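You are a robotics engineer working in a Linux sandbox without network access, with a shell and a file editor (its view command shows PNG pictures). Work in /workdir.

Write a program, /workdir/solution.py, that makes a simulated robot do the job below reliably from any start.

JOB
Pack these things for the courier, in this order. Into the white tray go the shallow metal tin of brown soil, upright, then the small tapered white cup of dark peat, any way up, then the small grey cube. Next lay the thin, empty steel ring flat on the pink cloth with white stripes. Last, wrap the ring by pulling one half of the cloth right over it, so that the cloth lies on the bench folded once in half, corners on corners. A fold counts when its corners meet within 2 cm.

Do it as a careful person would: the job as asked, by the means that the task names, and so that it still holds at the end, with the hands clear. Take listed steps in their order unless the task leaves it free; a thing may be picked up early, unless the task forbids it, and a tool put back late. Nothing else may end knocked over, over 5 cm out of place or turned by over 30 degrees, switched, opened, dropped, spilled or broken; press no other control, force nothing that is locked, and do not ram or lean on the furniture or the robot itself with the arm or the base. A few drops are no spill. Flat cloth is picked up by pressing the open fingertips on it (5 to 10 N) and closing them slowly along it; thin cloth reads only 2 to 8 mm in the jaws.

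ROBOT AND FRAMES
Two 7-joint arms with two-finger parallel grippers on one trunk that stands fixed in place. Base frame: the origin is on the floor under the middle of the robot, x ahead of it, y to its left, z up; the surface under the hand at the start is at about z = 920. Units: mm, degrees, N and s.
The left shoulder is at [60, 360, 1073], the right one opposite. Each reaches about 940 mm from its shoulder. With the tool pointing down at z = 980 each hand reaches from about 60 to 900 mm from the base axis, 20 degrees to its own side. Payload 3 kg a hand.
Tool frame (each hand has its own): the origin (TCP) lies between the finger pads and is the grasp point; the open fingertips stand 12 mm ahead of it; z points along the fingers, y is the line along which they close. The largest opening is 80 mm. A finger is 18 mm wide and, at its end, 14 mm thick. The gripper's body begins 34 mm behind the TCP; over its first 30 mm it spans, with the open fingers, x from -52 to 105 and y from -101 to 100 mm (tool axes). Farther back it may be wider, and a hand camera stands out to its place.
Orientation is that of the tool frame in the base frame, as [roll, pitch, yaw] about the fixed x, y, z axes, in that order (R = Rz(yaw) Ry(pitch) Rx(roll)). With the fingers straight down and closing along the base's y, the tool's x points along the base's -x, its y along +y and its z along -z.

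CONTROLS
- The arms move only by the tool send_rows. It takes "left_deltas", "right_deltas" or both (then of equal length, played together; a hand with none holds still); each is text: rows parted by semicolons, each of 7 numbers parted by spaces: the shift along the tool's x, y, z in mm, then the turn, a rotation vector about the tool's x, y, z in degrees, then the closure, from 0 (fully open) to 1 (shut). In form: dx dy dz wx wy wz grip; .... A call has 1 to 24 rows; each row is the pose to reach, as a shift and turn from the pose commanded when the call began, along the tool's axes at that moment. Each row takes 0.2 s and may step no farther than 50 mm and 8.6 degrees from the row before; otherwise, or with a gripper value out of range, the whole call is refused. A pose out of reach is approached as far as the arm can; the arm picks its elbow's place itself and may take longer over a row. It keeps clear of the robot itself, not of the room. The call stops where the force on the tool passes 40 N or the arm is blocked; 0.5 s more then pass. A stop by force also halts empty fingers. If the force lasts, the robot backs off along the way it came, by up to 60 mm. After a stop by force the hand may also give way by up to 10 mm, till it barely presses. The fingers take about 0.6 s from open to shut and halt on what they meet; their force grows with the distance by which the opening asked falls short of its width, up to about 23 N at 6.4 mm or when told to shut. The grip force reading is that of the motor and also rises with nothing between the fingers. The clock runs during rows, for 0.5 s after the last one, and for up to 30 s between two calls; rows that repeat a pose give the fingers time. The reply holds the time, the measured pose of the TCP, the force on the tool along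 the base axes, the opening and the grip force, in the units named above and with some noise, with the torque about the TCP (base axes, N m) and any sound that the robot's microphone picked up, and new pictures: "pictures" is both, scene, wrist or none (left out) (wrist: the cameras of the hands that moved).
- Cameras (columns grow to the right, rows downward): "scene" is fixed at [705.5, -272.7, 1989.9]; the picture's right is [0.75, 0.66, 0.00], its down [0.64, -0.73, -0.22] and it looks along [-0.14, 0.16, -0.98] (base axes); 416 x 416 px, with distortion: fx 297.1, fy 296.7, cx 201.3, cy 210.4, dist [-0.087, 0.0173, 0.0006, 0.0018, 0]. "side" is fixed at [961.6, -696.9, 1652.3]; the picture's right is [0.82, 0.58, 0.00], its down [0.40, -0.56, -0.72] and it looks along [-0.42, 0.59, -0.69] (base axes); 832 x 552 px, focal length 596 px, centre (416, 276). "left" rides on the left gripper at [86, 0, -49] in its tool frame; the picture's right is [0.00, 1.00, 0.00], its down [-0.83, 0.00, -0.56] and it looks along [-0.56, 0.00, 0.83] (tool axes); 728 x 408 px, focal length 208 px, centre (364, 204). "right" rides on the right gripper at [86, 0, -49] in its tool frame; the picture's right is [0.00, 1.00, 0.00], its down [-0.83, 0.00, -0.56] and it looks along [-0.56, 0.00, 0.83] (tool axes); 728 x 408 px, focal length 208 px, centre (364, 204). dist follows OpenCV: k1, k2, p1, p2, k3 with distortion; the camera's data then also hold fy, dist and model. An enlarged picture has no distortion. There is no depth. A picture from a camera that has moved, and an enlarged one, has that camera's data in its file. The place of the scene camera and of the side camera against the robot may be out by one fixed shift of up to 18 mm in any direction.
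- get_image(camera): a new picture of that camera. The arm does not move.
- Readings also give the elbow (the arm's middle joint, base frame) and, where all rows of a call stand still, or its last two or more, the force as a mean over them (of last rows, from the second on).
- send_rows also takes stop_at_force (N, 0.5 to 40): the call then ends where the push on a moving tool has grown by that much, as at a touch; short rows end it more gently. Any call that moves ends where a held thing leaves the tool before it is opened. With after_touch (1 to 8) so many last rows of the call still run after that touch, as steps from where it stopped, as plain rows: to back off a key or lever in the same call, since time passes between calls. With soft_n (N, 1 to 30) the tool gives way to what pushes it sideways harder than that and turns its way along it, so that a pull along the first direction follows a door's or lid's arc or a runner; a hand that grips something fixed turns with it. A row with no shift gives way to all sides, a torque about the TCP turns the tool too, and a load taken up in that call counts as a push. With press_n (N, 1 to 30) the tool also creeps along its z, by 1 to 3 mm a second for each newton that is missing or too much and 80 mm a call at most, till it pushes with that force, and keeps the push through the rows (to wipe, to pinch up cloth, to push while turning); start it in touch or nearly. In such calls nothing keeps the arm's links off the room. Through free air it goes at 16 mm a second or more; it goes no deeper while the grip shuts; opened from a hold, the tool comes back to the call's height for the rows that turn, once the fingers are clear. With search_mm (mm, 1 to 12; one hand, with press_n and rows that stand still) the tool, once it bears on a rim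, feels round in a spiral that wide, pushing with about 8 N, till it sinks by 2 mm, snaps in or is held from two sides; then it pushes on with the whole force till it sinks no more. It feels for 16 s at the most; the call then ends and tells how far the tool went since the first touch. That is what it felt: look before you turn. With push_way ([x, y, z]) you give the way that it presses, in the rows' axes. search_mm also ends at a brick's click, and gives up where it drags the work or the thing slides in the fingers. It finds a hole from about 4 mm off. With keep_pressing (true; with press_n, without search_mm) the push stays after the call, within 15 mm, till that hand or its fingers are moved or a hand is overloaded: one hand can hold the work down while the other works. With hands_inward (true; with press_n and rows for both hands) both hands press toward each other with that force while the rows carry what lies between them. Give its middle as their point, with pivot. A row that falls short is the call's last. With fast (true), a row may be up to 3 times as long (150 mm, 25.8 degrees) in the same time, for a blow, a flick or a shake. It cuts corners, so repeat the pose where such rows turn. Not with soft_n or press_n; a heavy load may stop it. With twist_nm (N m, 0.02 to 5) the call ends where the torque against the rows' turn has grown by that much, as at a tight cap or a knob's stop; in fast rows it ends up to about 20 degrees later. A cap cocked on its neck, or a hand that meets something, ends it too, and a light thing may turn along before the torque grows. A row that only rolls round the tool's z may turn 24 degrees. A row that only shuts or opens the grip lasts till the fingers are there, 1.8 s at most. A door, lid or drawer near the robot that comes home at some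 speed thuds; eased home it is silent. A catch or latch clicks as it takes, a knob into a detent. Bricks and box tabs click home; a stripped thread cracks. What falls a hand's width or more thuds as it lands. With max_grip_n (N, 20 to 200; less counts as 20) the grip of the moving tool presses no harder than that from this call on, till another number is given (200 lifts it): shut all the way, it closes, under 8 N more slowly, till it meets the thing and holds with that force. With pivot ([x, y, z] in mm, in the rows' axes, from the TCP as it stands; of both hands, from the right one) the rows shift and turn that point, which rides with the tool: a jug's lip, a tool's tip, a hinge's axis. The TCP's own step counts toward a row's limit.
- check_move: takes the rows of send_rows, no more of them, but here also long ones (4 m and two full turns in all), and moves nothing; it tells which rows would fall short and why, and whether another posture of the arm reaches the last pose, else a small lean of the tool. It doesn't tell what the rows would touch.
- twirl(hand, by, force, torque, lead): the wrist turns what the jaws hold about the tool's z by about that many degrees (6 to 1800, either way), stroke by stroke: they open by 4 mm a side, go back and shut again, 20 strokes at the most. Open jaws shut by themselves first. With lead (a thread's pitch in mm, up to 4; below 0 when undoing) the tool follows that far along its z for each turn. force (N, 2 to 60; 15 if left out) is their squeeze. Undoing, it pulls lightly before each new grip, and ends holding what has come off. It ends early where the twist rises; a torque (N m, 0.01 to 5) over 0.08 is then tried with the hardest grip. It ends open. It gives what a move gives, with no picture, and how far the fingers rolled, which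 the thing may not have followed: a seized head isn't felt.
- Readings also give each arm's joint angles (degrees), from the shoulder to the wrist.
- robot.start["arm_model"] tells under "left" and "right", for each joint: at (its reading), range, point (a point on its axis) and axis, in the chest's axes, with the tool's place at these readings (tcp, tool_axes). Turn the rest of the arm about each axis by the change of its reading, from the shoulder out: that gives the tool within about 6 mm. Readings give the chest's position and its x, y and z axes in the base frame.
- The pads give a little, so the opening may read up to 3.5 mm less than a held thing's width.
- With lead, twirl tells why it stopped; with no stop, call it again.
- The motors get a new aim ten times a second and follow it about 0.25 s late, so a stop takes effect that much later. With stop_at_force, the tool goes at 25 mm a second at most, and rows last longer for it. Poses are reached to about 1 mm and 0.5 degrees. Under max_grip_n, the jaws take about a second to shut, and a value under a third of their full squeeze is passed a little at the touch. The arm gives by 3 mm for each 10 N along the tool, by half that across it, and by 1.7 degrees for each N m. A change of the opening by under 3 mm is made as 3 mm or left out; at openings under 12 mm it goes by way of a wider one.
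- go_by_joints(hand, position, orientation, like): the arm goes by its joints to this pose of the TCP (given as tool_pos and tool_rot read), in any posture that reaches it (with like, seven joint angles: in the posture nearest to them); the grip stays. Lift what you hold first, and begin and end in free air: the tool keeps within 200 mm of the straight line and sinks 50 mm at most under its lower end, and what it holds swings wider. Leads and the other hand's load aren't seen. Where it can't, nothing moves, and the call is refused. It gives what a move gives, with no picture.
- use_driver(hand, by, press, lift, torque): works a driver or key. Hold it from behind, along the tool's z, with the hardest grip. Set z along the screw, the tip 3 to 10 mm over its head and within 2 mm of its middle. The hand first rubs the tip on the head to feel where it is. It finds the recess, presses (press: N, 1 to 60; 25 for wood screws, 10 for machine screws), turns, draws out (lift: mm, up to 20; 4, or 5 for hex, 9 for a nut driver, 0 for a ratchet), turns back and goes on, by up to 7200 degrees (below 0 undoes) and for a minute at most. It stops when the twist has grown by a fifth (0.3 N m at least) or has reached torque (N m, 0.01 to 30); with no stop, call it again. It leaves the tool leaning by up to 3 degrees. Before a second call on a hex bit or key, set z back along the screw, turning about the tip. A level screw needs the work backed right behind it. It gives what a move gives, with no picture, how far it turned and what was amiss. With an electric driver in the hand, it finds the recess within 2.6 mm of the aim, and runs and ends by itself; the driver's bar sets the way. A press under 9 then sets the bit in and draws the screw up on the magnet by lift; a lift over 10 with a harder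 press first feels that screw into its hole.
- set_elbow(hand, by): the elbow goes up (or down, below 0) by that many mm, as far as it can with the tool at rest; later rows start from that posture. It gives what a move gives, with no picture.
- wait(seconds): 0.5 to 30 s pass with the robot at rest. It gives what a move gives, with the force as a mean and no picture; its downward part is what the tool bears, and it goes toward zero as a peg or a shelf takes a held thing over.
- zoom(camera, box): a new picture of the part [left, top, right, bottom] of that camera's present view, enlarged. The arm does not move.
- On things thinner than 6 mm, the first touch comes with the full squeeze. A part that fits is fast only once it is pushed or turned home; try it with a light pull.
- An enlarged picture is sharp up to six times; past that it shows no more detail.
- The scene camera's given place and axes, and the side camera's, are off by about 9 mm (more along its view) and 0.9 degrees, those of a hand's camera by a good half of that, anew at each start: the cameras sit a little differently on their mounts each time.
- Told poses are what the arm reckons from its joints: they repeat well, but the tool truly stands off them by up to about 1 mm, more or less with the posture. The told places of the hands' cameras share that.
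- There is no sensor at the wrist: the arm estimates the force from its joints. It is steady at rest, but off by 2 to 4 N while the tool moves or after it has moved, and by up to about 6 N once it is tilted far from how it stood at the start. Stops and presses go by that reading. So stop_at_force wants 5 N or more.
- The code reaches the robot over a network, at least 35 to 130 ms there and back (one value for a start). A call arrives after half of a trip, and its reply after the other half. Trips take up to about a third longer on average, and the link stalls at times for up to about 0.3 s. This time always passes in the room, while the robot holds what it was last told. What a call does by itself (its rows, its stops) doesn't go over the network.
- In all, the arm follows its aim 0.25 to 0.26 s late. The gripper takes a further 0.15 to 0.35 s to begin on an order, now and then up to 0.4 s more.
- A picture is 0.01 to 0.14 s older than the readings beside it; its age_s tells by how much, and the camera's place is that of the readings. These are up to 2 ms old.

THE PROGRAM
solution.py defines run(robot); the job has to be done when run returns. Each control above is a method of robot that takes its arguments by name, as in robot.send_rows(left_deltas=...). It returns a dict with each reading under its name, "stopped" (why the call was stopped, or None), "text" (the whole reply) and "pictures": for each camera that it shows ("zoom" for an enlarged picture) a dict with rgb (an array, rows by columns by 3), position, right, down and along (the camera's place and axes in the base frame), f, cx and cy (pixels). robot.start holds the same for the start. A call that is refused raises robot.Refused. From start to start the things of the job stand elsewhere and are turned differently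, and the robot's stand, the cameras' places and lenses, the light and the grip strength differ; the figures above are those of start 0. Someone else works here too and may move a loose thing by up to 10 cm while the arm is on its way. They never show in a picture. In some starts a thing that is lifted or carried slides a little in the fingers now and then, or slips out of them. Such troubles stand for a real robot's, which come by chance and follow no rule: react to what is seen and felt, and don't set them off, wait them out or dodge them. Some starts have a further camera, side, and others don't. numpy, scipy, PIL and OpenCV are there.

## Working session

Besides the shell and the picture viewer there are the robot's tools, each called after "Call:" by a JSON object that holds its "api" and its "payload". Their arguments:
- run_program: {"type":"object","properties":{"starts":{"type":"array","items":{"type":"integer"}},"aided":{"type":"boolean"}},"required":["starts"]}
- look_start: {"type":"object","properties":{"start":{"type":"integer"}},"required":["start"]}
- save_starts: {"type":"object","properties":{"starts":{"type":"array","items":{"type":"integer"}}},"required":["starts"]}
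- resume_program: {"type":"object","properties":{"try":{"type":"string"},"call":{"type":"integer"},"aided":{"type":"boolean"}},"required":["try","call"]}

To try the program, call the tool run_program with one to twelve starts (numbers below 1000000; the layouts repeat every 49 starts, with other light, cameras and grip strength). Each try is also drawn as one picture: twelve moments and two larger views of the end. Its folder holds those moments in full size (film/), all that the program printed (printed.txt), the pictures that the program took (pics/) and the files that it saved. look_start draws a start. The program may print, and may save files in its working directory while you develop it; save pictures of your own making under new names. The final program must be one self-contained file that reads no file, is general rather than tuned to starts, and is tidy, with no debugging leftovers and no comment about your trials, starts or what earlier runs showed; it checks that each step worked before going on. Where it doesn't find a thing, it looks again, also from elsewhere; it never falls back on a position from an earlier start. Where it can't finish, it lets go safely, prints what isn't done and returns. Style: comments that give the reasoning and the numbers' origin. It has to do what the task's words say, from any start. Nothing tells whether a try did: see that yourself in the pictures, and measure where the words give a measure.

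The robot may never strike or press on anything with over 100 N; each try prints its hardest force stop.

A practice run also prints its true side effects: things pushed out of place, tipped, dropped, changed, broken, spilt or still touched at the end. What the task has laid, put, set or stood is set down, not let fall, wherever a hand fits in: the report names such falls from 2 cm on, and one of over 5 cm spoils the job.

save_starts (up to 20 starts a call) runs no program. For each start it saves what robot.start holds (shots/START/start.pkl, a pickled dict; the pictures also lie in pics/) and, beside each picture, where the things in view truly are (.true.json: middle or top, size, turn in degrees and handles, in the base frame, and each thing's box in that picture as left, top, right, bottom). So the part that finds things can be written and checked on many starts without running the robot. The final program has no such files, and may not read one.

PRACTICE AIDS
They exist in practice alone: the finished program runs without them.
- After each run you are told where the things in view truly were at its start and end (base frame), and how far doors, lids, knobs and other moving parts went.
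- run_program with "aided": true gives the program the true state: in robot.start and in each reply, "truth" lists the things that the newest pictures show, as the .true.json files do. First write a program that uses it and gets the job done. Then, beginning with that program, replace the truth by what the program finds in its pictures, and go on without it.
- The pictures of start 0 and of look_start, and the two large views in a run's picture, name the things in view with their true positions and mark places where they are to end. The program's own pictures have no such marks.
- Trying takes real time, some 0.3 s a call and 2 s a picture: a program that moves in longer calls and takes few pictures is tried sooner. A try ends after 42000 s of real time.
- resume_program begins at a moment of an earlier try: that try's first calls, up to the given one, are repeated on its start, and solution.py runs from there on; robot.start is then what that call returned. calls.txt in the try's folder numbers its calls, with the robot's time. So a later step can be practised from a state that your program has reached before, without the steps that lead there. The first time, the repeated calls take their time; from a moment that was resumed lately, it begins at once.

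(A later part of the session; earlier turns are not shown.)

View /workdir/runs/045_start886/film.png

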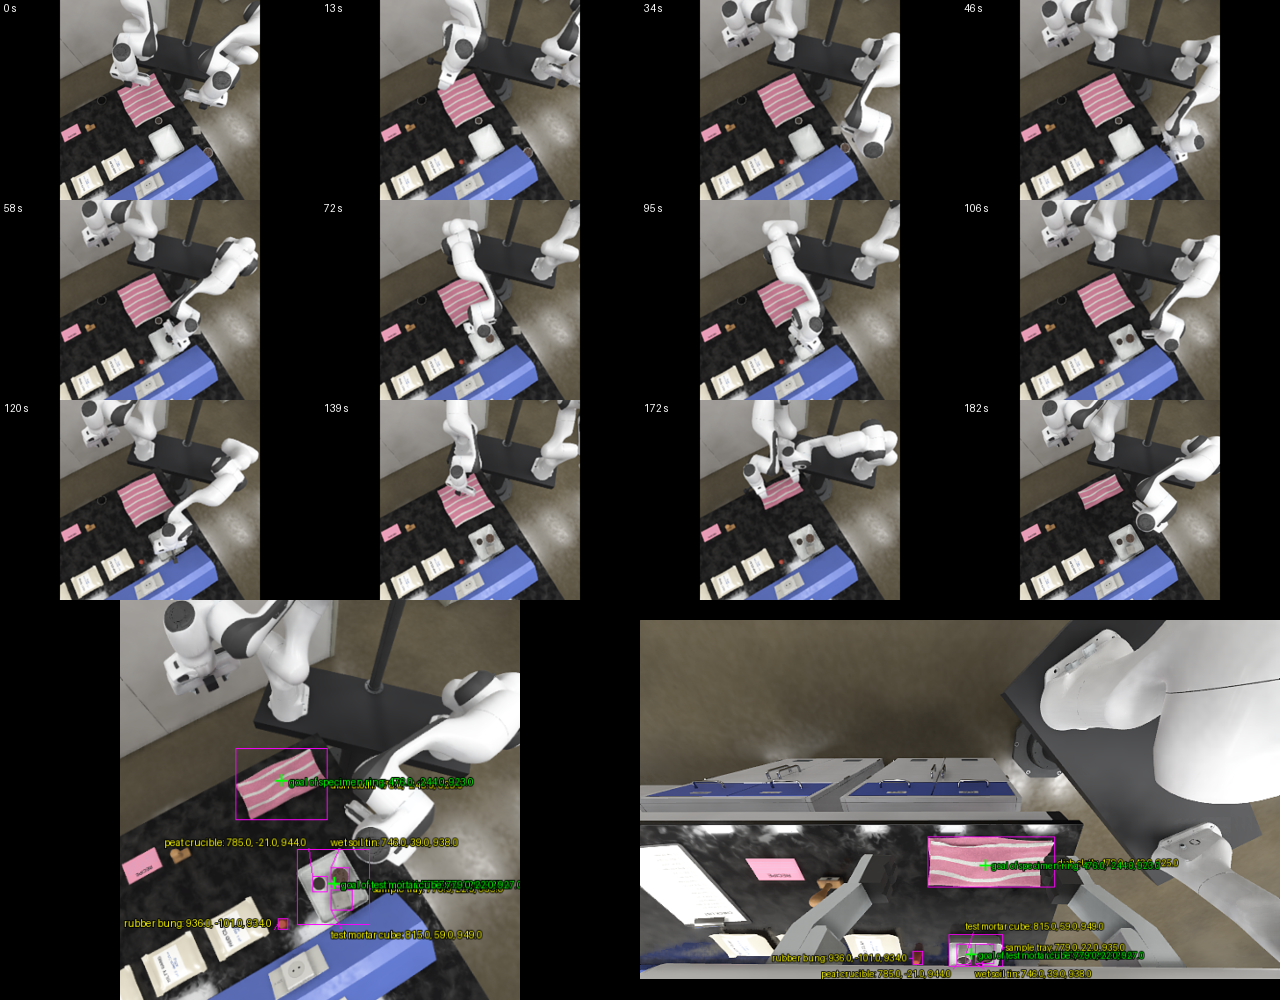

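```bash
cd /workdir && sed -n 760,1290p solution.py
```

```text
        apart = np.all([near(sheet.points() - [0, 0, height]) > 25 for near in known], 0)
        # A glare lies elsewhere in each view, so only real things pass in nearly all of them.
        return sheet, sheet.grown(sheet.shrunk((passed >= 0.8 * seen) & (seen > 2) & apart, 4), 10)

    return [Clutter(*patch(10, lambda colours: colours.warm | (colours.grey > 160) & ~colours.pink), 30),
            Clutter(*patch(50, lambda colours: colours.warm), 80)]


def find_rail(views):
    """Fit the rail so that the rays along the border of its blue just graze it."""
    sheet = Sheet(AREA_MIDDLE + [200, 0], AREA_HALF + 300, BENCH + 20, 6.0)
    passed, seen = agreed(views, sheet, lambda colours: colours.blue | (colours.grey > 170))
    blue = agreed(views, sheet, lambda colours: colours.blue)[0]
    # The sockets on it are white. The fit starts from the blue patch that all views agree on.
    patch = largest(sheet.shrunk((passed == seen) & (blue >= 2), 6))
    if patch.sum() * sheet.cell ** 2 < 100 * 100:
        return None
    places = sheet.places(patch)
    starts, ways = [], []
    for view in views:
        mask = largest(cv2.morphologyEx(Colours(view.rgb).blue.astype(np.uint8), cv2.MORPH_OPEN, np.ones((3, 3))))
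        if mask.sum() > 2000:
            pixels = cv2.findContours(mask.astype(np.uint8), cv2.RETR_EXTERNAL, cv2.CHAIN_APPROX_NONE)[0][0][::3, 0]
            pixels = pixels[view.open[pixels[:, 1], pixels[:, 0]] > 0]
            place, frame = view.frame()
            ways.append(np.c_[pixels, np.ones(len(pixels))] @ np.linalg.inv(view.lens).T @ frame.T)
            starts.append(np.tile(place, (len(pixels), 1)))
    starts, ways = np.vstack(starts)[:, None], np.vstack(ways)[:, None]
    heights = BENCH + np.linspace(0, Rail.HEIGHT, 14)[:, None]
    rays = starts + ways * (heights - starts[..., 2:]) / ways[..., 2:]
    rays = rays[(ways[:, 0, 2] < 0) & (norm(rays[:, 0, :2]) < 1300)]

    def misses(x):
        return Rail(x[:2], x[2]).gap(rays).min(1).clip(-60, 60)

    def guess(yaw):
        along, across = ((places @ spin(yaw)).T)
        near_side = np.percentile(across, 1 if across.mean() > 0 else 99)
        return np.r_[spin(yaw) @ [np.percentile(along, 0.5), near_side + np.sign(across.mean()) * Rail.FOOT], yaw]

    def best(tries, scale):
        x = min(tries, key=lambda x: np.minimum(abs(misses(x)), 25).sum())
        return least_squares(misses, x, loss="cauchy", f_scale=scale, x_scale=[1, 1, 0.2]).x

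    x = best(map(guess, range(-90, 90, 4)), 10)
    # A socket or an arm may cut the patch short, so the end is sought all along the line.
    x = best((x + np.r_[along * heading(x[2]), 0] for along in range(-900, 301, 15)), 10)
    x = best([x], 2)
    return Rail(x[:2], x[2])


# ---------------------------------------------------------------- the arms


def wrist(hand, poses):
    """Where the forearm ends. From the arm's model: 207 mm behind the TCP, 88 mm off its axis."""
    along = axes(poses)[..., 2]
    flange = poses[..., :3] - 207 * along
    back = SHOULDER[hand] - flange
    back -= (back * along).sum(-1, keepdims=True) * along
    return flange + 88 * back / norm(back)[..., None]


def forearm(hand, poses):
    """Points under the forearm, which is 110 mm thick and bows sideways. At worst it lies level."""
    joint = wrist(hand, poses)
    frame = spin(bearing(SHOULDER[hand] - joint))
    level = joint[:, None, :2] + grid(range(0, 161, 40), range(-80, 81, 40)) @ np.swapaxes(frame, -1, -2)
    return np.dstack([level, np.broadcast_to(joint[:, 2:] - 60, level.shape[:2])])


def twist(hand, poses):
    """About what the last joint reads; it runs from -209 to 119."""
    return SIDE[hand] * (poses[..., 3] - bearing(poses[..., :2] - SHOULDER[hand][:2]))


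def unwound(hand, poses, near=-45):
    """The poses with their yaw counted so that the last joint reads as near as can be to this."""
    poses = np.array(poses, float)
    poses[..., 3] -= SIDE[hand] * 360 * np.round((twist(hand, poses) - near) / 360)
    return poses


def strain(hand, poses):
    """A cost that is 0 for easy poses, about 10 at the arm's limits and steep beyond them."""
    span = norm(wrist(hand, poses) - SHOULDER[hand])  # 719 when stretched, 170 when folded up
    excess = np.stack([(span - 680) / 32, (260 - span) / 80, (abs(twist(hand, poses) + 45) - 125) / 27])
    return 10 * (np.maximum(excess, 0) ** 3).sum(0) + 100 * (excess > 1.1).any(0)


def drawn_in(hand, pose):
    """The pose, drawn toward the shoulder till the arm has 70 mm of reach to spare."""
    pose = unwound(hand, pose)
    while norm(wrist(hand, pose) - SHOULDER[hand]) > 650:
        pose[:2] -= 10 * unit(pose[:2] - SHOULDER[hand][:2])
    return pose


def steps(path, pace):
    """Poses along the path's straight legs, no farther apart than pace (mm, degrees, mm of opening)."""
    poses = []
    for a, b in zip(path, path[1:]):
        count = max(norm(b[:3] - a[:3]) / pace[0], norm(b[3:5] - a[3:5]) / pace[1], abs(b[5] - a[5]) / pace[2])
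        if count > 0.05:
            poses.extend(np.linspace(a, b, int(np.ceil(count)) + 1)[1:])
    return np.array(poses or path[-1:])


# Steps for a row of 0.2 s. The robot allows 50 mm and 8.6 degrees.
BRISK, STEADY, GENTLE = (45, 8, 80), (28, 6, 80), (10, 3, 80)


def paced(path, pace):
    """Poses along a path, one to a row. The arm lags by a row, so it rests a row at each bend."""
    return np.vstack([[*steps([a, b], pace), b] for a, b in zip(path, path[1:]) if abs(a - b).max() > 2] or path[-1:])


class Rig:
    """The robot, moved by poses in the base frame."""

    def __init__(self, robot):
        self.robot = robot
        self.pose = {hand: np.r_[np.zeros(5), 80.0] for hand in HANDS}
        self.frame = {}
        self.load = {hand: None for hand in HANDS}  # points of what a hand holds, in its frame
        self.knocks = 0  # how often a move has ended on something that wasn't seen
        self.note(robot.start)
        pictures = robot.start["pictures"]
        # The job sheet tells how far off the cameras' given places and axes may be.
        self.cameras = {hand: Camera(pictures[hand]["rgb"], 4, 0.5) for hand in HANDS}
        self.cameras["scene"] = Camera(pictures["scene"]["rgb"], 20, 1)
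        self.scene = pictures["scene"]

    def note(self, reply):
        self.reading = reply
        for hand in HANDS:
            frame = Rotation.from_euler("xyz", reply[hand + "_tool_rot"], degrees=True).as_matrix()
            yaw, tilt = bearing(frame[:2, 1]) - 90, bearing(np.array([-frame[2, 2], frame[2, 0]]))
            pose = np.r_[reply[hand + "_tool_pos"], yaw, tilt, self.pose[hand][5]]
            self.pose[hand] = unwound(hand, pose, reply[hand + "_joint angles"][6])
            self.frame[hand] = frame

    def width(self, hand):
        return self.reading[hand + "_grip_width"]

    def rows(self, hand, poses):
        """The poses as rows for the robot, which count from the tool as it stands."""
        frame = self.frame[hand]
        turns = Rotation.from_matrix(frame.T @ axes(poses)).as_rotvec(degrees=True)
        for before, turn in zip(turns, turns[1:]):
            if norm(turn - before) > 270:  # past half a turn, go on the same way round
                turn -= 360 * unit(turn)
        table = np.c_[(poses[:, :3] - self.pose[hand][:3]) @ frame, turns, 1 - poses[:, 5].clip(0, 80) / 80]
        return "; ".join(" ".join(f"{value:.3f}" for value in row) for row in table)

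    def can_follow(self, *stages):
        """Ask the robot whether it can make these moves, each a path for one hand or both, in turn."""
        poses = {hand: [pose] for hand, pose in self.pose.items()}
        for paths in stages:
            for hand, path in paths.items():
                poses[hand].extend(paced([poses[hand][-1], *path], BRISK))
            count = max(map(len, poses.values()))
            for rows in poses.values():
                rows.extend(rows[-1:] * (count - len(rows)))
        # The check takes 24 rows, of any length: the bends, and the rest spread evenly.
        moving = np.diff(list(poses.values()), axis=1).any(2)
        bends = 1 + np.flatnonzero((moving[:, :-1] & ~moving[:, 1:]).any(0))[:20]
        some = np.union1d(bends, np.linspace(count - 1, 1, 24 - len(bends)).round()).astype(int)
        reply = self.robot.check_move(**{hand + "_deltas": self.rows(hand, np.array(rows)[some])
                                         for hand, rows in poses.items()})
        return "fall short" not in reply["text"]

    def play(self, poses, **options):
        """Send each hand its poses, one to a row. Returns why they were cut short, or None."""
        count = max(map(len, poses.values()))
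        calls = int(np.ceil(count / 24))
        for numbers in np.array_split(np.arange(count), calls):
            part = {hand: rows[np.minimum(numbers, len(rows) - 1)] for hand, rows in poses.items()}
            reply = self.robot.send_rows(**{hand + "_deltas": self.rows(hand, rows) for hand, rows in part.items()},
                                         **options)
            for hand, rows in part.items():
                self.pose[hand][5] = rows[-1, 5]
            self.note(reply)
            if "left the tool" in (reply["stopped"] or ""):  # the jaws are still on their way to shut
                self.note(self.robot.wait(seconds=0.5))
            if reply["stopped"] or "out of reach" in reply["text"]:
                return reply["stopped"] or "out of reach"
        return None

    def move(self, paths, pace=BRISK):
        """Take each hand along its path."""
        if why := self.play({hand: paced([self.pose[hand], *path], pace) for hand, path in paths.items()}):
            self.knocks += "force" in why or "blocked" in why
            if self.knocks > 2:
                raise Halt("the arms keep meeting something that isn't seen")
            raise Trouble(f"a move was cut short ({why})")

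    def tried(self, paths):
        """The same where it may fail. Returns whether the hands got there."""
        with suppress(Trouble):
            self.move(paths)
            return True
        return False

    def lower(self, hand, pose):
        """Go over the pose and slowly down to it, or to a touch. Returns by how much it fell short."""
        start = self.pose[hand]
        # 7 N is just over what the force reading is off by while the arm moves.
        self.play({hand: steps([start, at_height(pose, start[2] - 5), pose], (5, 3, 80))}, stop_at_force=7)
        return self.pose[hand][2] - pose[2]

    def jaws(self, hand, opening, **options):
        """Open or shut the jaws; such a row lasts till they are there. Returns their width."""
        self.play({hand: opened(self.pose[hand], opening)[None]}, **options)
        return self.width(hand)

    def parts(self):
        """The convex parts of both arms, for leaving them out of pictures."""
        parts = []
        ball = grid(*[(-55, 55)] * 3)  # the links are about 110 mm thick
        for hand, pose in self.pose.items():
            held = [] if self.load[hand] is None else [self.load[hand]]
            parts += [carried(part, pose) for part in fingers(self.width(hand)) + BODY + held]
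            # The last joint tells which way the wrist lies. The forearm bows round it on the inner side.
            flange, last = pose[:3] - 207 * axes(pose)[:, 2], self.reading[hand + "_joint angles"][6]
            back, outward = heading(np.array([last, last + 90])) * (1, SIDE[hand]) @ axes(pose).T[:2]
            elbow, joint = np.array(self.reading[hand + "_elbow"]), flange + 88 * back
            bow = joint - 75 * outward
            for link in ([SHOULDER[hand], elbow], [elbow, joint, bow, (elbow + 2 * bow) / 3], [joint, flange]):
                parts.append(np.vstack([point + ball for point in link]))
        return parts

    def view(self, hand, picture=None):
        picture = picture or self.robot.get_image(camera=hand)["pictures"][hand]
        return View(self.cameras[hand], picture, self.parts())

    def scene_view(self, middle, half):
        """The scene camera's view of a square of the bench; enlarged, it has no distortion."""
        scene = self.scene
        corners = np.c_[middle + grid((-half, half), (-half, half)), np.full(4, BENCH)] - scene["position"]
        q = corners @ np.array([scene["right"], scene["down"], scene["along"]]).T
        pixels = (scene["f"] * q[:, :2] / q[:, 2:] + [scene["cx"], scene["cy"]]).clip(0, scene["rgb"].shape[1::-1])
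        box = [int(value) for value in (*pixels.min(0), *pixels.max(0))]
        return View(self.cameras["scene"], self.robot.zoom(camera="scene", box=box)["pictures"]["zoom"], self.parts())


# ---------------------------------------------------------------- planning

HOPELESS = 80  # a cost that means a collision of some millimetres, or a pose out of reach
GRAZE = 25  # the cost of a gap of 1 mm; any nearer, a finger may catch the wall that a fallen thing lies at
HOVER = 45  # from this far over a thing the hand's camera sees all of its top
CARRY = 45  # a load's foot goes this far over the bench: 15 mm over the tray's rim
TILTS = (0, 10, 20, 30, 40, -10, -15, -20, -30)  # leaning clears the rail and lengthens the reach


def crowding(points, obstacles, margin=5.0):
    """A cost for each set of points: 30 for a touch, and a third of that for each margin more."""
    return sum(30 * np.exp(-obstacle.gap(points).min(-1) / margin) for obstacle in obstacles)


def arm_crowding(hand, poses, obstacles, margin=5.0, load=None):
    """The crowding of the hand and the forearm at each pose, the bench's share included."""
    points = hand_points(poses[:, 5].max())
    body = carried(np.vstack(BODY), poses)
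    bench = 30 * np.exp((BENCH - body[..., 2].min(-1)) / margin)
    points = carried(points if load is None else np.vstack([points, load]), poses)
    standing = [obstacle for obstacle in obstacles if not isinstance(obstacle, Column)]
    return bench + crowding(points, obstacles, margin) + crowding(forearm(hand, poses), standing, margin)


def grip_crowding(hand, grips, kind, obstacles):
    """At a grip the room that the fingers sweep counts too, or they might close over the tray's thin wall."""
    swept = np.vstack(fingers(2 * kind.half[1]) + fingers(2 * kind.half[1] + 14))
    return arm_crowding(hand, grips, obstacles, load=swept)


def cheapest(poses, costs, rest):
    """The best pose, with its cost. The dear rest of the cost is reckoned only where it can matter."""
    order, best = np.argsort(costs), (np.inf, None)
    for start in range(0, len(order), 100):
        batch = order[start:start + 100]
        if costs[batch[0]] > min(best[0], HOPELESS):
            break
        totals = costs[batch] + rest(poses[batch])
        if totals.min() < min(best[0], HOPELESS):
            best = totals.min(), poses[batch[totals.argmin()]]
    return best


def best_grip(hand, thing, tilt, obstacles):
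    """The best pose with this tilt for taking hold of a thing, with its cost."""
    kind = thing.kind
    # Beside the rail a thing may be taken off its middle, and one with sides also a little askew:
    # the jaws then turn it square.
    if kind.period:
        side, skew, offset = grid(range(0, 360, 90), range(-20, 21, 5), range(-20, 21, 5)).T
        yaw, slant = thing.yaw + side + skew, np.radians(abs(skew))
        # A lying cup is rather taken across its axis. Its ends slant, so it is 12 mm longer in the jaws.
        endwise = kind.lying * (side % 180 > 0)
        width = 2 * (kind.half[1] / np.cos(slant) + (abs(offset) + 9) * np.tan(slant)) + 12 * endwise
        costs = 0.25 * abs(skew) + 0.05 * offset ** 2 + 12 * endwise  # held off its middle, it may swing out
        costs += HOPELESS * ((width > 70) | kind.lying & (abs(offset) > 5))
    else:
        yaw, offset = grid(range(0, 360, 10), (-6, 0, 6)).T
        width, costs = np.full(len(yaw), 2 * kind.half[1]), abs(offset)
    lean = np.radians(abs(tilt))
    height = max(kind.grip, 12 * np.cos(lean) + 9.5 * np.sin(lean) + 4)  # the tips stay 4 mm up
    poses = np.c_[thing.xy + offset[:, None] * heading(yaw), np.tile([thing.foot + height, 0, tilt], (len(yaw), 1)),
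                  np.minimum(width + 16, 80)]
    poses[:, 3] = yaw
    poses = unwound(hand, poses)
    # With the camera's side down, the camera sees the thing at a poor angle.
    costs = costs + strain(hand, poses) + max(0.06 * tilt, -0.2 * tilt) + 0.004 * abs(twist(hand, poses))

    def rest(batch):
        tight = grip_crowding(hand, batch, kind, obstacles)
        tight += HOPELESS * kind.lying * (tight > GRAZE)
        return tight + crowding(carried(np.vstack(BODY), batch), [thing], 2.5)

    return cheapest(poses, costs, rest)


def holding(thing, grip, pose):
    """The thing as it stands when the hand that took it at the grip is at this pose."""
    turn = pose[3] - grip[3]
    return replace(thing, xy=pose[:2] + spin(turn) @ (thing.xy - grip[:2]), yaw=thing.yaw + turn,
                   foot=thing.foot + pose[2] - grip[2])


def load_points(thing, grip):
    return (thing.points() - grip[:3]) @ axes(grip)


def best_set_down(hand, thing, grip, places, obstacles, reserved):
    """The best pose, with its cost, for setting a held thing down on one of the places.

    The tilt stays that of the grip, so the thing stays upright. The reserved things aren't
    there yet: the fingers may use their room, the thing may not.
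    """
    number, turn = grid(range(len(places)), range(0, 360, 15)).T
    offset = norm(thing.xy - grip[:2]) * heading(bearing(thing.xy - grip[:2]) + turn)
    poses = np.tile(opened(grip, 2 * thing.kind.half[1] + 10), (len(turn), 1))
    poses[:, :2] = places[number.astype(int), :2] - offset
    poses[:, 2] += places[0, 2] - thing.foot
    poses[:, 3] += turn
    poses = unwound(hand, poses)
    load = load_points(thing, grip)
    tips = np.vstack(fingers(poses[0, 5]))[::2]
    costs = (strain(hand, poses) + 0.006 * abs(poses[:, 3] - grip[3])
             + crowding(carried(load, poses), [*obstacles, *reserved], 4)
             + 0.5 * crowding(carried(tips, poses), obstacles, 4))
    return cheapest(poses, costs, lambda batch: arm_crowding(hand, batch, obstacles, 4))


def best_transfer(thing, places, obstacles, reserved, barred):
    """The hand, the grip and the pose for setting down that serve best together."""
    grips = [(*best_grip(hand, thing, tilt, obstacles), hand) for hand in HANDS for tilt in TILTS
             if (hand, tilt) not in barred]
    best = (np.inf, None)
    for cost, grip, hand in sorted(grips, key=lambda option: option[0]):
        cost += 0.02 * max(0, -SIDE[hand] * thing.xy[1])  # each hand rather keeps to its side
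        if cost < best[0] - 1:
            more, end = best_set_down(hand, thing, grip, places, obstacles, reserved)
            best = min(best, (cost + more, hand, grip, end), key=lambda option: option[0])
    if best[1] is None:
        raise Trouble(f"no hand has the room and the reach for the {thing.kind.name}")
    return best[1:]


def best_peek(tin, obstacles):
    """The hand and the pose over a fallen tin from which the camera sees one of its ends."""
    def cost(option):
        hand, pose = option
        return strain(hand, pose) + arm_crowding(hand, pose[None], obstacles)[0]

    return min(((hand, unwound(hand, np.r_[tin.xy, tin.foot + tin.kind.height + HOVER, tin.yaw + side, 0, 80]))
                for hand in HANDS for side in (0, 180)), key=cost)


def best_righting(tin, place, obstacles):
    """The hand, the shape between its jaws, the grip and the pose for standing a fallen tin up at a place.

    The jaws take it across and swing it about their own line, as far as the hand clears the bench.
    Past 25 degrees it tips onto its base anyway; the farther it is swung, the softer it settles.
    From upside down it takes two goes, and the first has to pass 65 degrees to lay it on its side.
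    Where it has rolled against something, the first go only carries it into the open, by its ends.
    """
    swings = [(180, -15, 50), (180, 0, 50), (0, 40, -25), (0, 20, -25)]  # the camera's side, and two tilts
    if tin.kind is UPTURNED_TIN:
        swings = [(side, *tilts) for side in range(0, 360, 20) for tilts in ((-25, 50), (50, -25))]
    elif tin.kind is LYING_TIN:
        swings += [(side, tilt, tilt) for side in (90, 270) for tilt in (-15, 0, 20)]
    options = []
    # A higher grip clears the tray's rim, but holds less surely.
    for hand, (side, tilt, swung), higher in itertools.product(HANDS, swings, (0, 5, 10)):
        held = ENDWISE_TIN if swung == tilt else tin.kind
        grip = np.r_[tin.xy, tin.foot + held.grip + higher, tin.yaw + side, tilt, 2 * held.half[1] + 14]
        z = CLOTH_TOP + higher + (held.grip if held is ENDWISE_TIN else 25)
        poses = unwound(hand, [grip, *(np.r_[place, z, yaw, swung, 80] for yaw in range(0, 360, 15))])
        tight = grip_crowding(hand, poses[:1], held, obstacles)[0]
        if tight < GRAZE:
            costs = strain(hand, poses) + 0.006 * abs(poses[:, 3] - poses[0, 3]) - 0.1 * abs(swung - tilt)
            ends = costs[1:] + arm_crowding(hand, poses[1:], obstacles)
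            cost = costs[0] + tight + ends.min() + 2 * higher + 10 * (held is ENDWISE_TIN)
            options.append((cost, hand, held, poses[0], poses[1 + ends.argmin()]))
    cost, *best = min(options, key=lambda option: option[0], default=[np.inf])
    if cost > HOPELESS:
        raise Trouble("the tin has fallen where no hand can stand it up")
    return best


def route(hand, start, goal, obstacles, least=0, load=None, ground=None):
    """A path from pose to pose, as low and short as leaves room: up, across by one bend, and down.

    It rises by least or more. A load rather stays over the ground, a hull known to be bench.
    """
    way = goal - start
    aside = heading(bearing(way) + 90)
    rises = [rise for rise in (0, 15, 35, 60, 100, 150) if rise >= least]
    options = []
    for rise, along, swerve, turn in grid(rises, (0.2, 0.5, 0.8), range(-150, 151, 50), (0, 0.5, 1)):
        z = min(start[2], goal[2]) + rise
        bend = np.r_[start[:2] + along * way[:2] + swerve * aside, max(z, start[2] + along * way[2]),
                     start[3:5] + turn * way[3:5], goal[5]]
        path = [at_height(start, max(start[2], z)), bend, at_height(goal, max(goal[2], z)), goal]
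        legs = np.diff([start, *path], axis=0)
        cost = 0.15 * np.maximum(norm(legs[:, :3]) / STEADY[0], norm(legs[:, 3:5]) / STEADY[1]).sum() + 0.02 * rise
        if load is not None:  # what slips falls far from a height, and farther past the bench's edge
            cost += 0.3 * rise + max(0, (ground.equations @ np.r_[bend[:2], 1]).max())
        options.append((cost, path))
    ends = np.array([start, goal])  # what is tight there can't be helped
    tight, strained = arm_crowding(hand, ends, obstacles, 7, load).max(), strain(hand, ends).max()
    best = (np.inf, None)
    for cost, path in sorted(options, key=lambda option: option[0]):
        if cost > best[0] - 1:
            break
        poses = steps(path[:3], (20, 12, 80))
        crowd = arm_crowding(hand, poses, obstacles, 7, load)
        cost += max(crowd.max() - tight, 0) + 0.1 * crowd.sum() + 3 * max(strain(hand, poses).max() - strained, 0)
        best = min(best, (cost, path), key=lambda option: option[0])
    return best[1]


def best_hook(ring, obstacles):
    """The hand and the two poses for hooking a fingertip into a far ring and drawing it nearer."""
    options = []
    for hand in HANDS:
        way = ring.xy - SHOULDER[hand][:2]
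        # By the arm's model, a tilt of 50 gives the longest reach that keeps the hand off the bench:
        # 930 mm. The tips' lower edge, 15 mm under the TCP, then dips 8 mm in behind the near wall.
        reach = min(norm(way) - 18, 928)
        poses = unwound(hand, [np.r_[SHOULDER[hand][:2] + (reach - drawn) * unit(way), BENCH + RING.height + 7,
                                     bearing(way) + 180, 50, 0] for drawn in (0, 30, 60)])
        # The forearm lies low then, and must not pass over the tray's load.
        cost = arm_crowding(hand, poses, obstacles).max() + 2 * (norm(way) - 18 - reach)
        options.append((cost, hand, poses[0], poses[-1]))
    cost, *best = min(options, key=lambda option: option[0])
    if cost > HOPELESS / 2:
        raise Trouble("the ring lies out of reach")
    return best


# Seats in the tray's frame. They leave each thing about 10 mm all round, and its fingers too.
SEATS = {TIN: (0, -36), CUP: (-45, 28), CUBE: (45, 28)}


def seats(tray, away, packed):
    """The things at their seats, mirrored to suit what is packed and keep the tall cube from a place."""
    def mirrored(signs):
        return {kind: Thing(kind, tray.xy + spin(tray.yaw) @ (seat * signs), tray.yaw, TRAY_FLOOR)
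                for kind, seat in SEATS.items()}

    def cost(things):
        return 5 * sum(norm(things[thing.kind].xy - thing.xy) for thing in packed) - norm(things[CUBE].xy - away)

    return min(map(mirrored, grid((-1, 1), (-1, 1))), key=cost)


def tray_places(tray, kind):
    """Places on the tray's floor where the thing fits."""
    room = np.subtract(TRAY.half, TRAY_WALL + kind.half[0] + 5)
    places = tray.xy + grid(*(np.linspace(-half, half, int(half / 4) + 1) for half in room)) @ spin(tray.yaw).T
    return np.c_[places, np.full(len(places), TRAY_FLOOR)]


class Fold:
    """One way of folding: for each hand, the corner that it takes and the one that this goes onto."""
    # The jaws close across the edge. The outer fingertip has to stand 0 to 7 mm on the cloth: with
    # less the cloth pleats, with more the tab that the pinch turns over won't open again.
    OPENING, EDGE_INSET = 28, 17
    SIDE_INSET = 30  # nearer to the side, the corner curls over
    # The fingertips, 12 mm below the TCP, pinch on the cloth, and let go high enough for the tab to
    # drop out. The cloth that hangs from them then lays the pinched spot 18 mm ahead of the TCP.
    PINCH_Z, RELEASE_Z, LEAD = CLOTH_TOP + 12, CLOTH_TOP + 25, 18
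    # The jaws then open to 40 mm and go on by this much, so that the rear finger strokes the tab flat.
    STROKE, STROKE_OPENING = 47, 40
    SPREAD = 8  # arched over the ring, the upper half draws each of its corners in by about this much
    ARC = 105  # the free half is 135 mm long; a lower arc leaves it slack, so the other half lies still

    def __init__(self, source, target):
        self.source, self.target = dict(zip(HANDS, source)), dict(zip(HANDS, target))
        self.middle = np.mean([source, target], (0, 1))
        self.inset = dict.fromkeys(HANDS, self.EDGE_INSET)  # of the pinch, from the corner
        # Cloth is never quite square, and doesn't shear: a half can only be mirrored in a crease.
        # The corners miss least if that is halfway between square to the sides and along the edges.
        along = unit(np.sum(target - source, 0))
        edge = unit(source[0] + target[0] - source[1] - target[1])
        self.way = unit(2 * along - (along @ edge) * edge)
        self.left = unit(edge - (edge @ self.way) * self.way)

    def mirrored(self, place):
        return place - 2 * ((place - self.middle) @ self.way) * self.way

    def pose(self, hand, corner, along, z, tilt, opening):
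        """A pose by a corner, with the jaws closing along the fold's way and the camera outward."""
        outward = SIDE[hand] * self.left
        xy = corner + along * self.way - self.SIDE_INSET * outward
        return unwound(hand, np.r_[xy, z, bearing(-outward), tilt, opening])

    def ends(self, hand, obstacles):
        """The cost, and the poses of the pinch and the release at the tilts that suit them best."""
        def best(corner, along, z, dislike, stroke):
            poses, strokes = (
                np.array([self.pose(hand, *place, tilt, opening) for tilt in range(-20, 21, 5)])
                for *place, opening in ((corner, along, z, self.OPENING),
                                        (corner + stroke, along, self.PINCH_Z, self.STROKE_OPENING)))
            costs = dislike * abs(poses[:, 4]) + np.max(
                [strain(hand, part) + arm_crowding(hand, part, obstacles) for part in (poses, strokes)], 0)
            return costs.min(), poses[costs.argmin()]

        source, inset = self.source[hand], self.inset[hand]
```

```bash
cd /workdir && sed -n 1290,1600p solution.py
```

```text
        source, inset = self.source[hand], self.inset[hand]
        cost, pinch = best(source, inset, self.PINCH_Z, 0.4, 0)
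        stroke = self.STROKE * self.way + self.SPREAD * SIDE[hand] * self.left
        more, release = best(self.mirrored(source), -inset - self.LEAD, self.RELEASE_Z, 0.2, stroke)
        return cost + more, pinch, release

    def arc(self, pinch, release, first, last):
        """Poses along the arc from one angle to another, with the jaws shut."""
        angles = np.radians(np.linspace(first, last, int(abs(last - first) / 10) + 1))[:, None]
        poses = pinch + (release - pinch) * (1 - np.cos(angles)) / 2
        poses[:, 2] += self.ARC * np.sin(angles[:, 0])
        poses[:, 5] = 0
        return poses

    def ring_place(self):
        """On the half that stays, with its side 10 mm from the crease.

        There the cloth rises for the bend anyway. Nearer to the edge, the ring pulls the corners in.
        """
        return self.middle + (RING.half[0] + 10) * self.way


def folds(corners):
    """The ways of folding for which the hands stand side by side, each on its own side."""
    for i in range(4):
        a, b, c, d = np.roll(corners, i, 0)
        source, target = np.array([[a, b], [d, c]] if a[1] > b[1] else [[b, a], [c, d]])
        if abs(bearing(source[0] - source[1]) - 90) < 60:
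            yield Fold(source, target)


# ---------------------------------------------------------------- the job

# A score is the share of an outline that shows as an edge. Stray edges line up with under half of it.
FOUND, SURE = 0.47, 0.55
FOLD_MISS = 20  # from the job sheet
GRIP_REACH = 905  # from the shoulder, at a tilt of 40
PARK = {hand: np.array([330, 480 * SIDE[hand], 1220, -45 * SIDE[hand], 10, 80.0]) for hand in HANDS}
# Two stands for the first look, counted from the cloth's middle. They turn the cameras every
# way, which is what tells a mount's errors from the cloth's place.
STANDS = [{"left": (0, 180, 1260, -90, 25, 80), "right": (10, -300, 1260, 20, 15, 80)},
          {"left": (-120, 490, 1270, -10, 12, 80), "right": (0, -80, 1260, 90, 25, 80)}]


class Job:
    def __init__(self, robot):
        self.rig = Rig(robot)
        self.fixed = [Column(hand) for hand in HANDS]
        self.things = {}
        self.cloth = self.rail = None
        self.ground = None  # the hull of what stands on the bench
        self.way = None  # the way in which the cloth's free half will go

    # ---- looking

    def obstacles(self, without=None):
        return self.fixed + [thing for kind, thing in self.things.items() if kind != without]

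    def ways(self, goals):
        """The moves, one after another, that take the hands to these poses without their meeting."""
        rig = self.rig
        for least in (150, 0) if rig.knocks else (0, 150):  # after a knock they rather keep high
            paths = {hand: route(hand, rig.pose[hand], goal, self.obstacles(), least) for hand, goal in goals.items()}
            singly = [{hand: path} for hand, path in paths.items()]
            for stages in [[paths]] + [singly, singly[::-1]] * (len(paths) - 1):
                if rig.can_follow(*stages):
                    return stages
        raise Trouble("the arms find no way there")

    def go(self, goals):
        """Take empty hands to their poses. A hand that is given none gets out of the way."""
        rig = self.rig
        goals = {hand: unwound(hand, goals.get(hand, PARK[hand])) for hand in sorted(HANDS, key=goals.__contains__)}
        for _ in range(3):
            left = {hand: goal for hand, goal in goals.items() if abs(goal - rig.pose[hand]).max() > 5}
            if not left or all(rig.tried(stage) for stage in self.ways(left)):
                return
        raise Trouble("the arms are held up on their way")

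    def carry_route(self, hand, kind, load, start, end, before=()):
        """The lowest way that the arm can follow with a load, from one pose to just over another."""
        above = opened(at_height(end, end[2] + CARRY - (kind is not RING) * (TRAY_FLOOR - BENCH)), 0)
        for least in (0, 60, 100, 150):
            path = route(hand, start, above, self.obstacles(kind), least, load, self.ground)
            if self.rig.can_follow({hand: [*before, start, *path, end]}):
                return path
        raise Trouble(f"the arm finds no way for the {kind.name}")

    def look(self, middle, *hands):
        return [self.rig.view(hand) for hand in hands] + [self.rig.scene_view(middle, 230)]

    def note(self, thing):
        """Keep a thing's place. What lies in the tray goes along with it."""
        tray = self.things.get(TRAY)
        inside = tray and {kind: other for kind, other in {**self.things, thing.kind: thing}.items()
                           if kind is not TRAY and tray.beside(other.xy) < 0}
        if inside and thing.kind is TRAY:
            turn = wrap(thing.yaw - tray.yaw, TRAY.period)
            for kind, other in inside.items():
                xy = thing.xy + spin(turn) @ (other.xy - tray.xy)
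                self.things[kind] = replace(other, xy=xy, yaw=other.yaw + turn)
        self.things[thing.kind] = replace(thing, foot=TRAY_FLOOR if thing.kind in (inside or ()) else BENCH)

    def update(self, views, middle, held=None):
        """Note where the things near this place are now. Returns the kinds that were seen."""
        seen = []
        for kind in sorted(self.things, key=lambda kind: kind is not TRAY):
            old = self.things[kind]
            if kind != held and old.beside(middle) < 200:
                others = [thing for thing in self.things.values() if thing.kind != held]
                new = spot(old.kind, views, old.xy, 125, others, old.foot)
                # A lying thing's outline is plainer, and other edges mimic it better.
                needed, share = (SURE, 0.5) if old.kind.lying else (FOUND, 0.85)
                if new.score > needed:
                    self.note(new)
                    seen.append(kind)
                # What is mostly hidden matches poorly, but still about the best where it was.
                elif spot(old.kind, views, old.xy, 4, [], old.foot).score > max(0.18, share * new.score):
                    seen.append(kind)
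        return seen

    def look_round(self):
        """Look at the cloth from all sides till the cameras agree on it. Returns the views and its middle."""
        rig = self.rig
        views = [rig.view(hand, rig.reading["pictures"][hand]) for hand in HANDS]
        views.append(rig.scene_view(AREA_MIDDLE, 450))
        for _ in range(3):
            for stand in STANDS:
                corners = pink_corners(views, AREA_MIDDLE, AREA_HALF, 3)
                middle = AREA_MIDDLE if corners is None else corners.mean(0)
                rig.tried({hand: [drawn_in(hand, np.r_[middle, 0, 0, 0, 0] + pose)] for hand, pose in stand.items()})
                views += [rig.view(hand) for hand in HANDS] + [rig.scene_view(AREA_MIDDLE, 450)]
            if calibrate(views, middle):
                return views, middle
            views = views[-3:]  # the cloth may have been moved between two looks
        raise Trouble("the cameras do not agree on the cloth")

    def survey(self):
        """Calibrate the cameras, and find the cloth, the things and what is in the way."""
        rig = self.rig
        views, middle = self.look_round()
        self.cloth = Cloth(views, middle)
        self.rail = rail = find_rail([view for view in views if view.camera is not rig.cameras["scene"]])
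        for kind in (TRAY, TIN, CUBE, RING, CUP):  # the cup, as the easiest to mistake, comes last
            thing = spot(kind, views, AREA_MIDDLE, AREA_HALF, self.things.values())
            if thing.score > FOUND:
                self.things[kind] = thing
        known = [thing.beside for thing in self.things.values()] + ([rail.gap] if rail else [])
        known.append(lambda cells: norm(cells[..., :2] - middle) - 200)
        self.fixed += ([rail] if rail else []) + find_clutter(views, known)
        standing = [*self.things.values(), *([rail] if rail else [])]
        self.ground = ConvexHull([*self.cloth.corners, *(thing.xy for thing in standing)])

    def look_down(self, place, number=0):
        """Look at a place from high up; with each number from another side."""
        hand = HANDS[int(place[1] < 0)]
        way = place - SHOULDER[hand][:2]
        stand = SHOULDER[hand][:2] + way * np.clip(norm(way), 330, 600) / norm(way)
        with suppress(Trouble):  # from wherever the hand gets to, it still sees much
            # With a tilt of 25 the camera looks nearly straight down, from 60 mm beside the TCP.
            self.go({hand: np.r_[stand, 1150, bearing(way) - SIDE[hand] * 45 * (number % 3), 25, 80]})
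        return self.look(place, hand)

    def best_match(self, kind, views, place):
        """The best match round a place for a thing, however it lies. A socket on the rail is none."""
        matches = [spot(shape, views, place, 190, self.things.values()) for shape in SHAPES.get(kind, [kind])]
        matches = [thing for thing in matches if not self.rail or self.rail.gap(np.r_[thing.xy, BENCH]) > 0]
        return max(matches, key=lambda thing: thing.score, default=Thing(kind, place))

    def search(self, kind):
        """Look for a thing, standing or fallen: round its last place, then all over the bench."""
        places = [self.things[kind].xy] if kind in self.things else []
        views, doubtful = [], []
        for number, place in enumerate([*places, *places, *grid((450, 750), (300, 0, -300))]):
            views += self.look_down(place, number)
            self.update(views[-2:], place, kind)
            thing = self.best_match(kind, views, place)
            # Seen from one side only, a glare can pass for a thing.
            if thing.score > (FOUND if number else SURE):
                return self.note(thing)
            doubtful += [thing] if number else []
        # White on white, a lying cup shows only its shaded side: a third of its outline.
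        if kind == CUP and TRAY in self.things:
            thing = spot(LYING_CUP, views, self.things[TRAY].xy, 70, self.things.values())
            if thing.score > 0.32:
                print("The cup is nowhere else, and shows faintly at the tray.")
                return self.note(thing)
        thing = max(doubtful, key=lambda thing: thing.score)
        # From high up, metal that mirrors the cloth shows as little. The look from near by will tell.
        if thing.score < (0.32 if thing.kind.lying else 0.4):
            raise Trouble(f"the {kind.name} is not to be seen")
        print(f"The {kind.name} shows only faintly.")
        return self.note(thing)

    def in_place(self, kind):
        thing = self.things[kind]
        if kind is RING:
            fold = self.fold()
            along, across = (thing.xy - fold.ring_place()) @ spin(bearing(fold.way))
            return -7 < along < 12 and abs(across) < 25  # off the crease, but not much farther than planned
        return not thing.kind.upset and self.things[TRAY].beside(thing.points()).max() < 0

    # ---- moving things

    def places(self, kind):
        """Where the thing may be set down, and the seats that it has to leave free."""
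        if kind is RING:
            return np.r_[self.fold().ring_place(), BENCH + 1][None], []
        tray = self.things[TRAY]
        packed = [self.things[other] for other in list(SEATS)[:list(SEATS).index(kind)]]
        later = list(SEATS)[len(packed) + 1:]
        chosen = seats(tray, self.cloth.middle, packed)
        return tray_places(tray, kind), [chosen[other] for other in later]

    def draw_ring_nearer(self):
        rig, ring = self.rig, self.things[RING]
        hand, hook, drawn = best_hook(ring, self.obstacles(RING))
        self.go({hand: at_height(hook, hook[2] + 30)})
        rig.lower(hand, hook)
        rig.play({hand: steps([rig.pose[hand], at_height(drawn, rig.pose[hand][2])], GENTLE)}, stop_at_force=10)
        self.rise(hand, RING)
        if RING not in self.update(self.look(ring.xy, hand), ring.xy):
            self.search(RING)

    def stand_tin_up(self):
        """Stand it on the cloth, the one place that is sure to have room for a leaning hand."""
        tin = self.things[TIN]
        hand, pose = best_peek(tin, self.obstacles(TIN))
        self.go({hand: pose})
        views = self.look(tin.xy, hand)
        seen = self.update(views, tin.xy)
        if TIN not in seen or self.things[TIN].score < FOUND or norm(self.things[TIN].xy - tin.xy) > 25:
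            return self.search(TIN)
        tin = soil_ahead(self.things[TIN], views[0]) if tin.kind is LYING_TIN else self.things[TIN]
        hand, held, grip, end = best_righting(tin, self.cloth.middle, self.obstacles(TIN))
        self.go({hand: at_height(grip, pose[2])})
        with suppress(Trouble):  # the next look tells whether it worked
            self.take(hand, held, grip)
        self.unload(hand, held, end)
        if held is ENDWISE_TIN or held is UPTURNED_TIN:  # it should lie on its side now, and is best seen from near by
            return self.note(Thing(LYING_TIN, end[:2], end[3] + 90 * (held is ENDWISE_TIN)))
        self.search(TIN)

    def approach(self, kind, failed):
        """Bring a hand over the thing and see that it is still there. Returns the hand and its grip.

        Grips that the arm can't make are added to the failed ones.
        """
        for _ in range(10):
            planned = self.things[kind]
            if kind is RING and min(norm(planned.xy - SHOULDER[hand][:2]) for hand in HANDS) > GRIP_REACH:
                self.draw_ring_nearer()
                continue
            if planned.kind.upset:
                self.stand_tin_up()
                continue
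            places, reserved = self.places(kind)
            barred = [(hand, grip[4]) for hand, grip in failed if planned.beside(grip) < 0]
            hand, grip, end = best_transfer(planned, places, self.obstacles(kind), reserved, barred)
            try:
                self.go({hand: at_height(grip, planned.foot + kind.height + HOVER)})
                self.carry_route(hand, kind, load_points(planned, grip), at_height(grip, grip[2] + CARRY), end, [grip])
            except Trouble:
                failed.append((hand, grip))
                continue
            if kind not in self.update(self.look(planned.xy, hand), planned.xy):
                self.search(kind)
                continue
            thing = self.things[kind]
            shift = np.r_[thing.xy - planned.xy, 0, wrap(thing.yaw - planned.yaw, kind.period or 360), 0, 0]
            # The plan leaves room for small shifts. A lying cup's yaw is known only to 10 degrees.
            if norm(shift[:2]) < 8 and abs(shift[3]) < 8 + 10 * thing.kind.lying:
                return hand, grip + shift
        raise Trouble(f"could not get over the {kind.name}")

    def take(self, hand, kind, grip):
        rig = self.rig
        if rig.lower(hand, grip) > 3:
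            raise Trouble(f"the hand met something on its way down to the {kind.name}")
        width = rig.jaws(hand, 0, max_grip_n=20 if kind is RING else 200)  # the thin ring gives
        # The pads give by up to 3.5 mm, and the cup is gripped under its rim or, lying, by its ends.
        if not -8 < width - 2 * kind.half[1] < (14 if kind is LYING_CUP else 4):
            raise Trouble(f"the jaws read {width:.0f} mm, which is not the {kind.name}")
        rig.load[hand] = load_points(self.things[kind], grip)
        self.carry(hand, kind, [opened(at_height(grip, grip[2] + CARRY), 0)], GENTLE)

    def carry(self, hand, kind, path, pace):
        self.rig.move({hand: path}, pace)
        if self.rig.width(hand) < kind.half[1]:
            raise Trouble(f"the {kind.name} slipped out of the fingers")

    def carry_to(self, hand, kind, pose):
        rig = self.rig
        self.carry(hand, kind, self.carry_route(hand, kind, rig.load[hand], rig.pose[hand], pose), STEADY)

    def put(self, hand, kind, grip):
        """Carry the thing to its place, see that the place is still there, and set it down."""
        rig, thing = self.rig, self.things[kind]
        stepped_back, felt = False, []
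        for _ in range(6):
            places, reserved = self.places(kind)
            pose = best_set_down(hand, thing, grip, places, self.obstacles(kind), reserved + felt)[1]
            if pose is None:
                raise Trouble(f"there is no room to set the {kind.name} down")
            self.carry_to(hand, kind, pose)
            views = self.look(pose[:2], hand)
            seen = self.update(views, pose[:2], kind)
            if kind is RING and not self.cloth_in_place(views):
                self.find_cloth(views)
            elif kind is not RING and TRAY not in seen and not stepped_back:
                self.carry_to(hand, kind, grip)  # the arm may hide the tray: step back for a clear view
```

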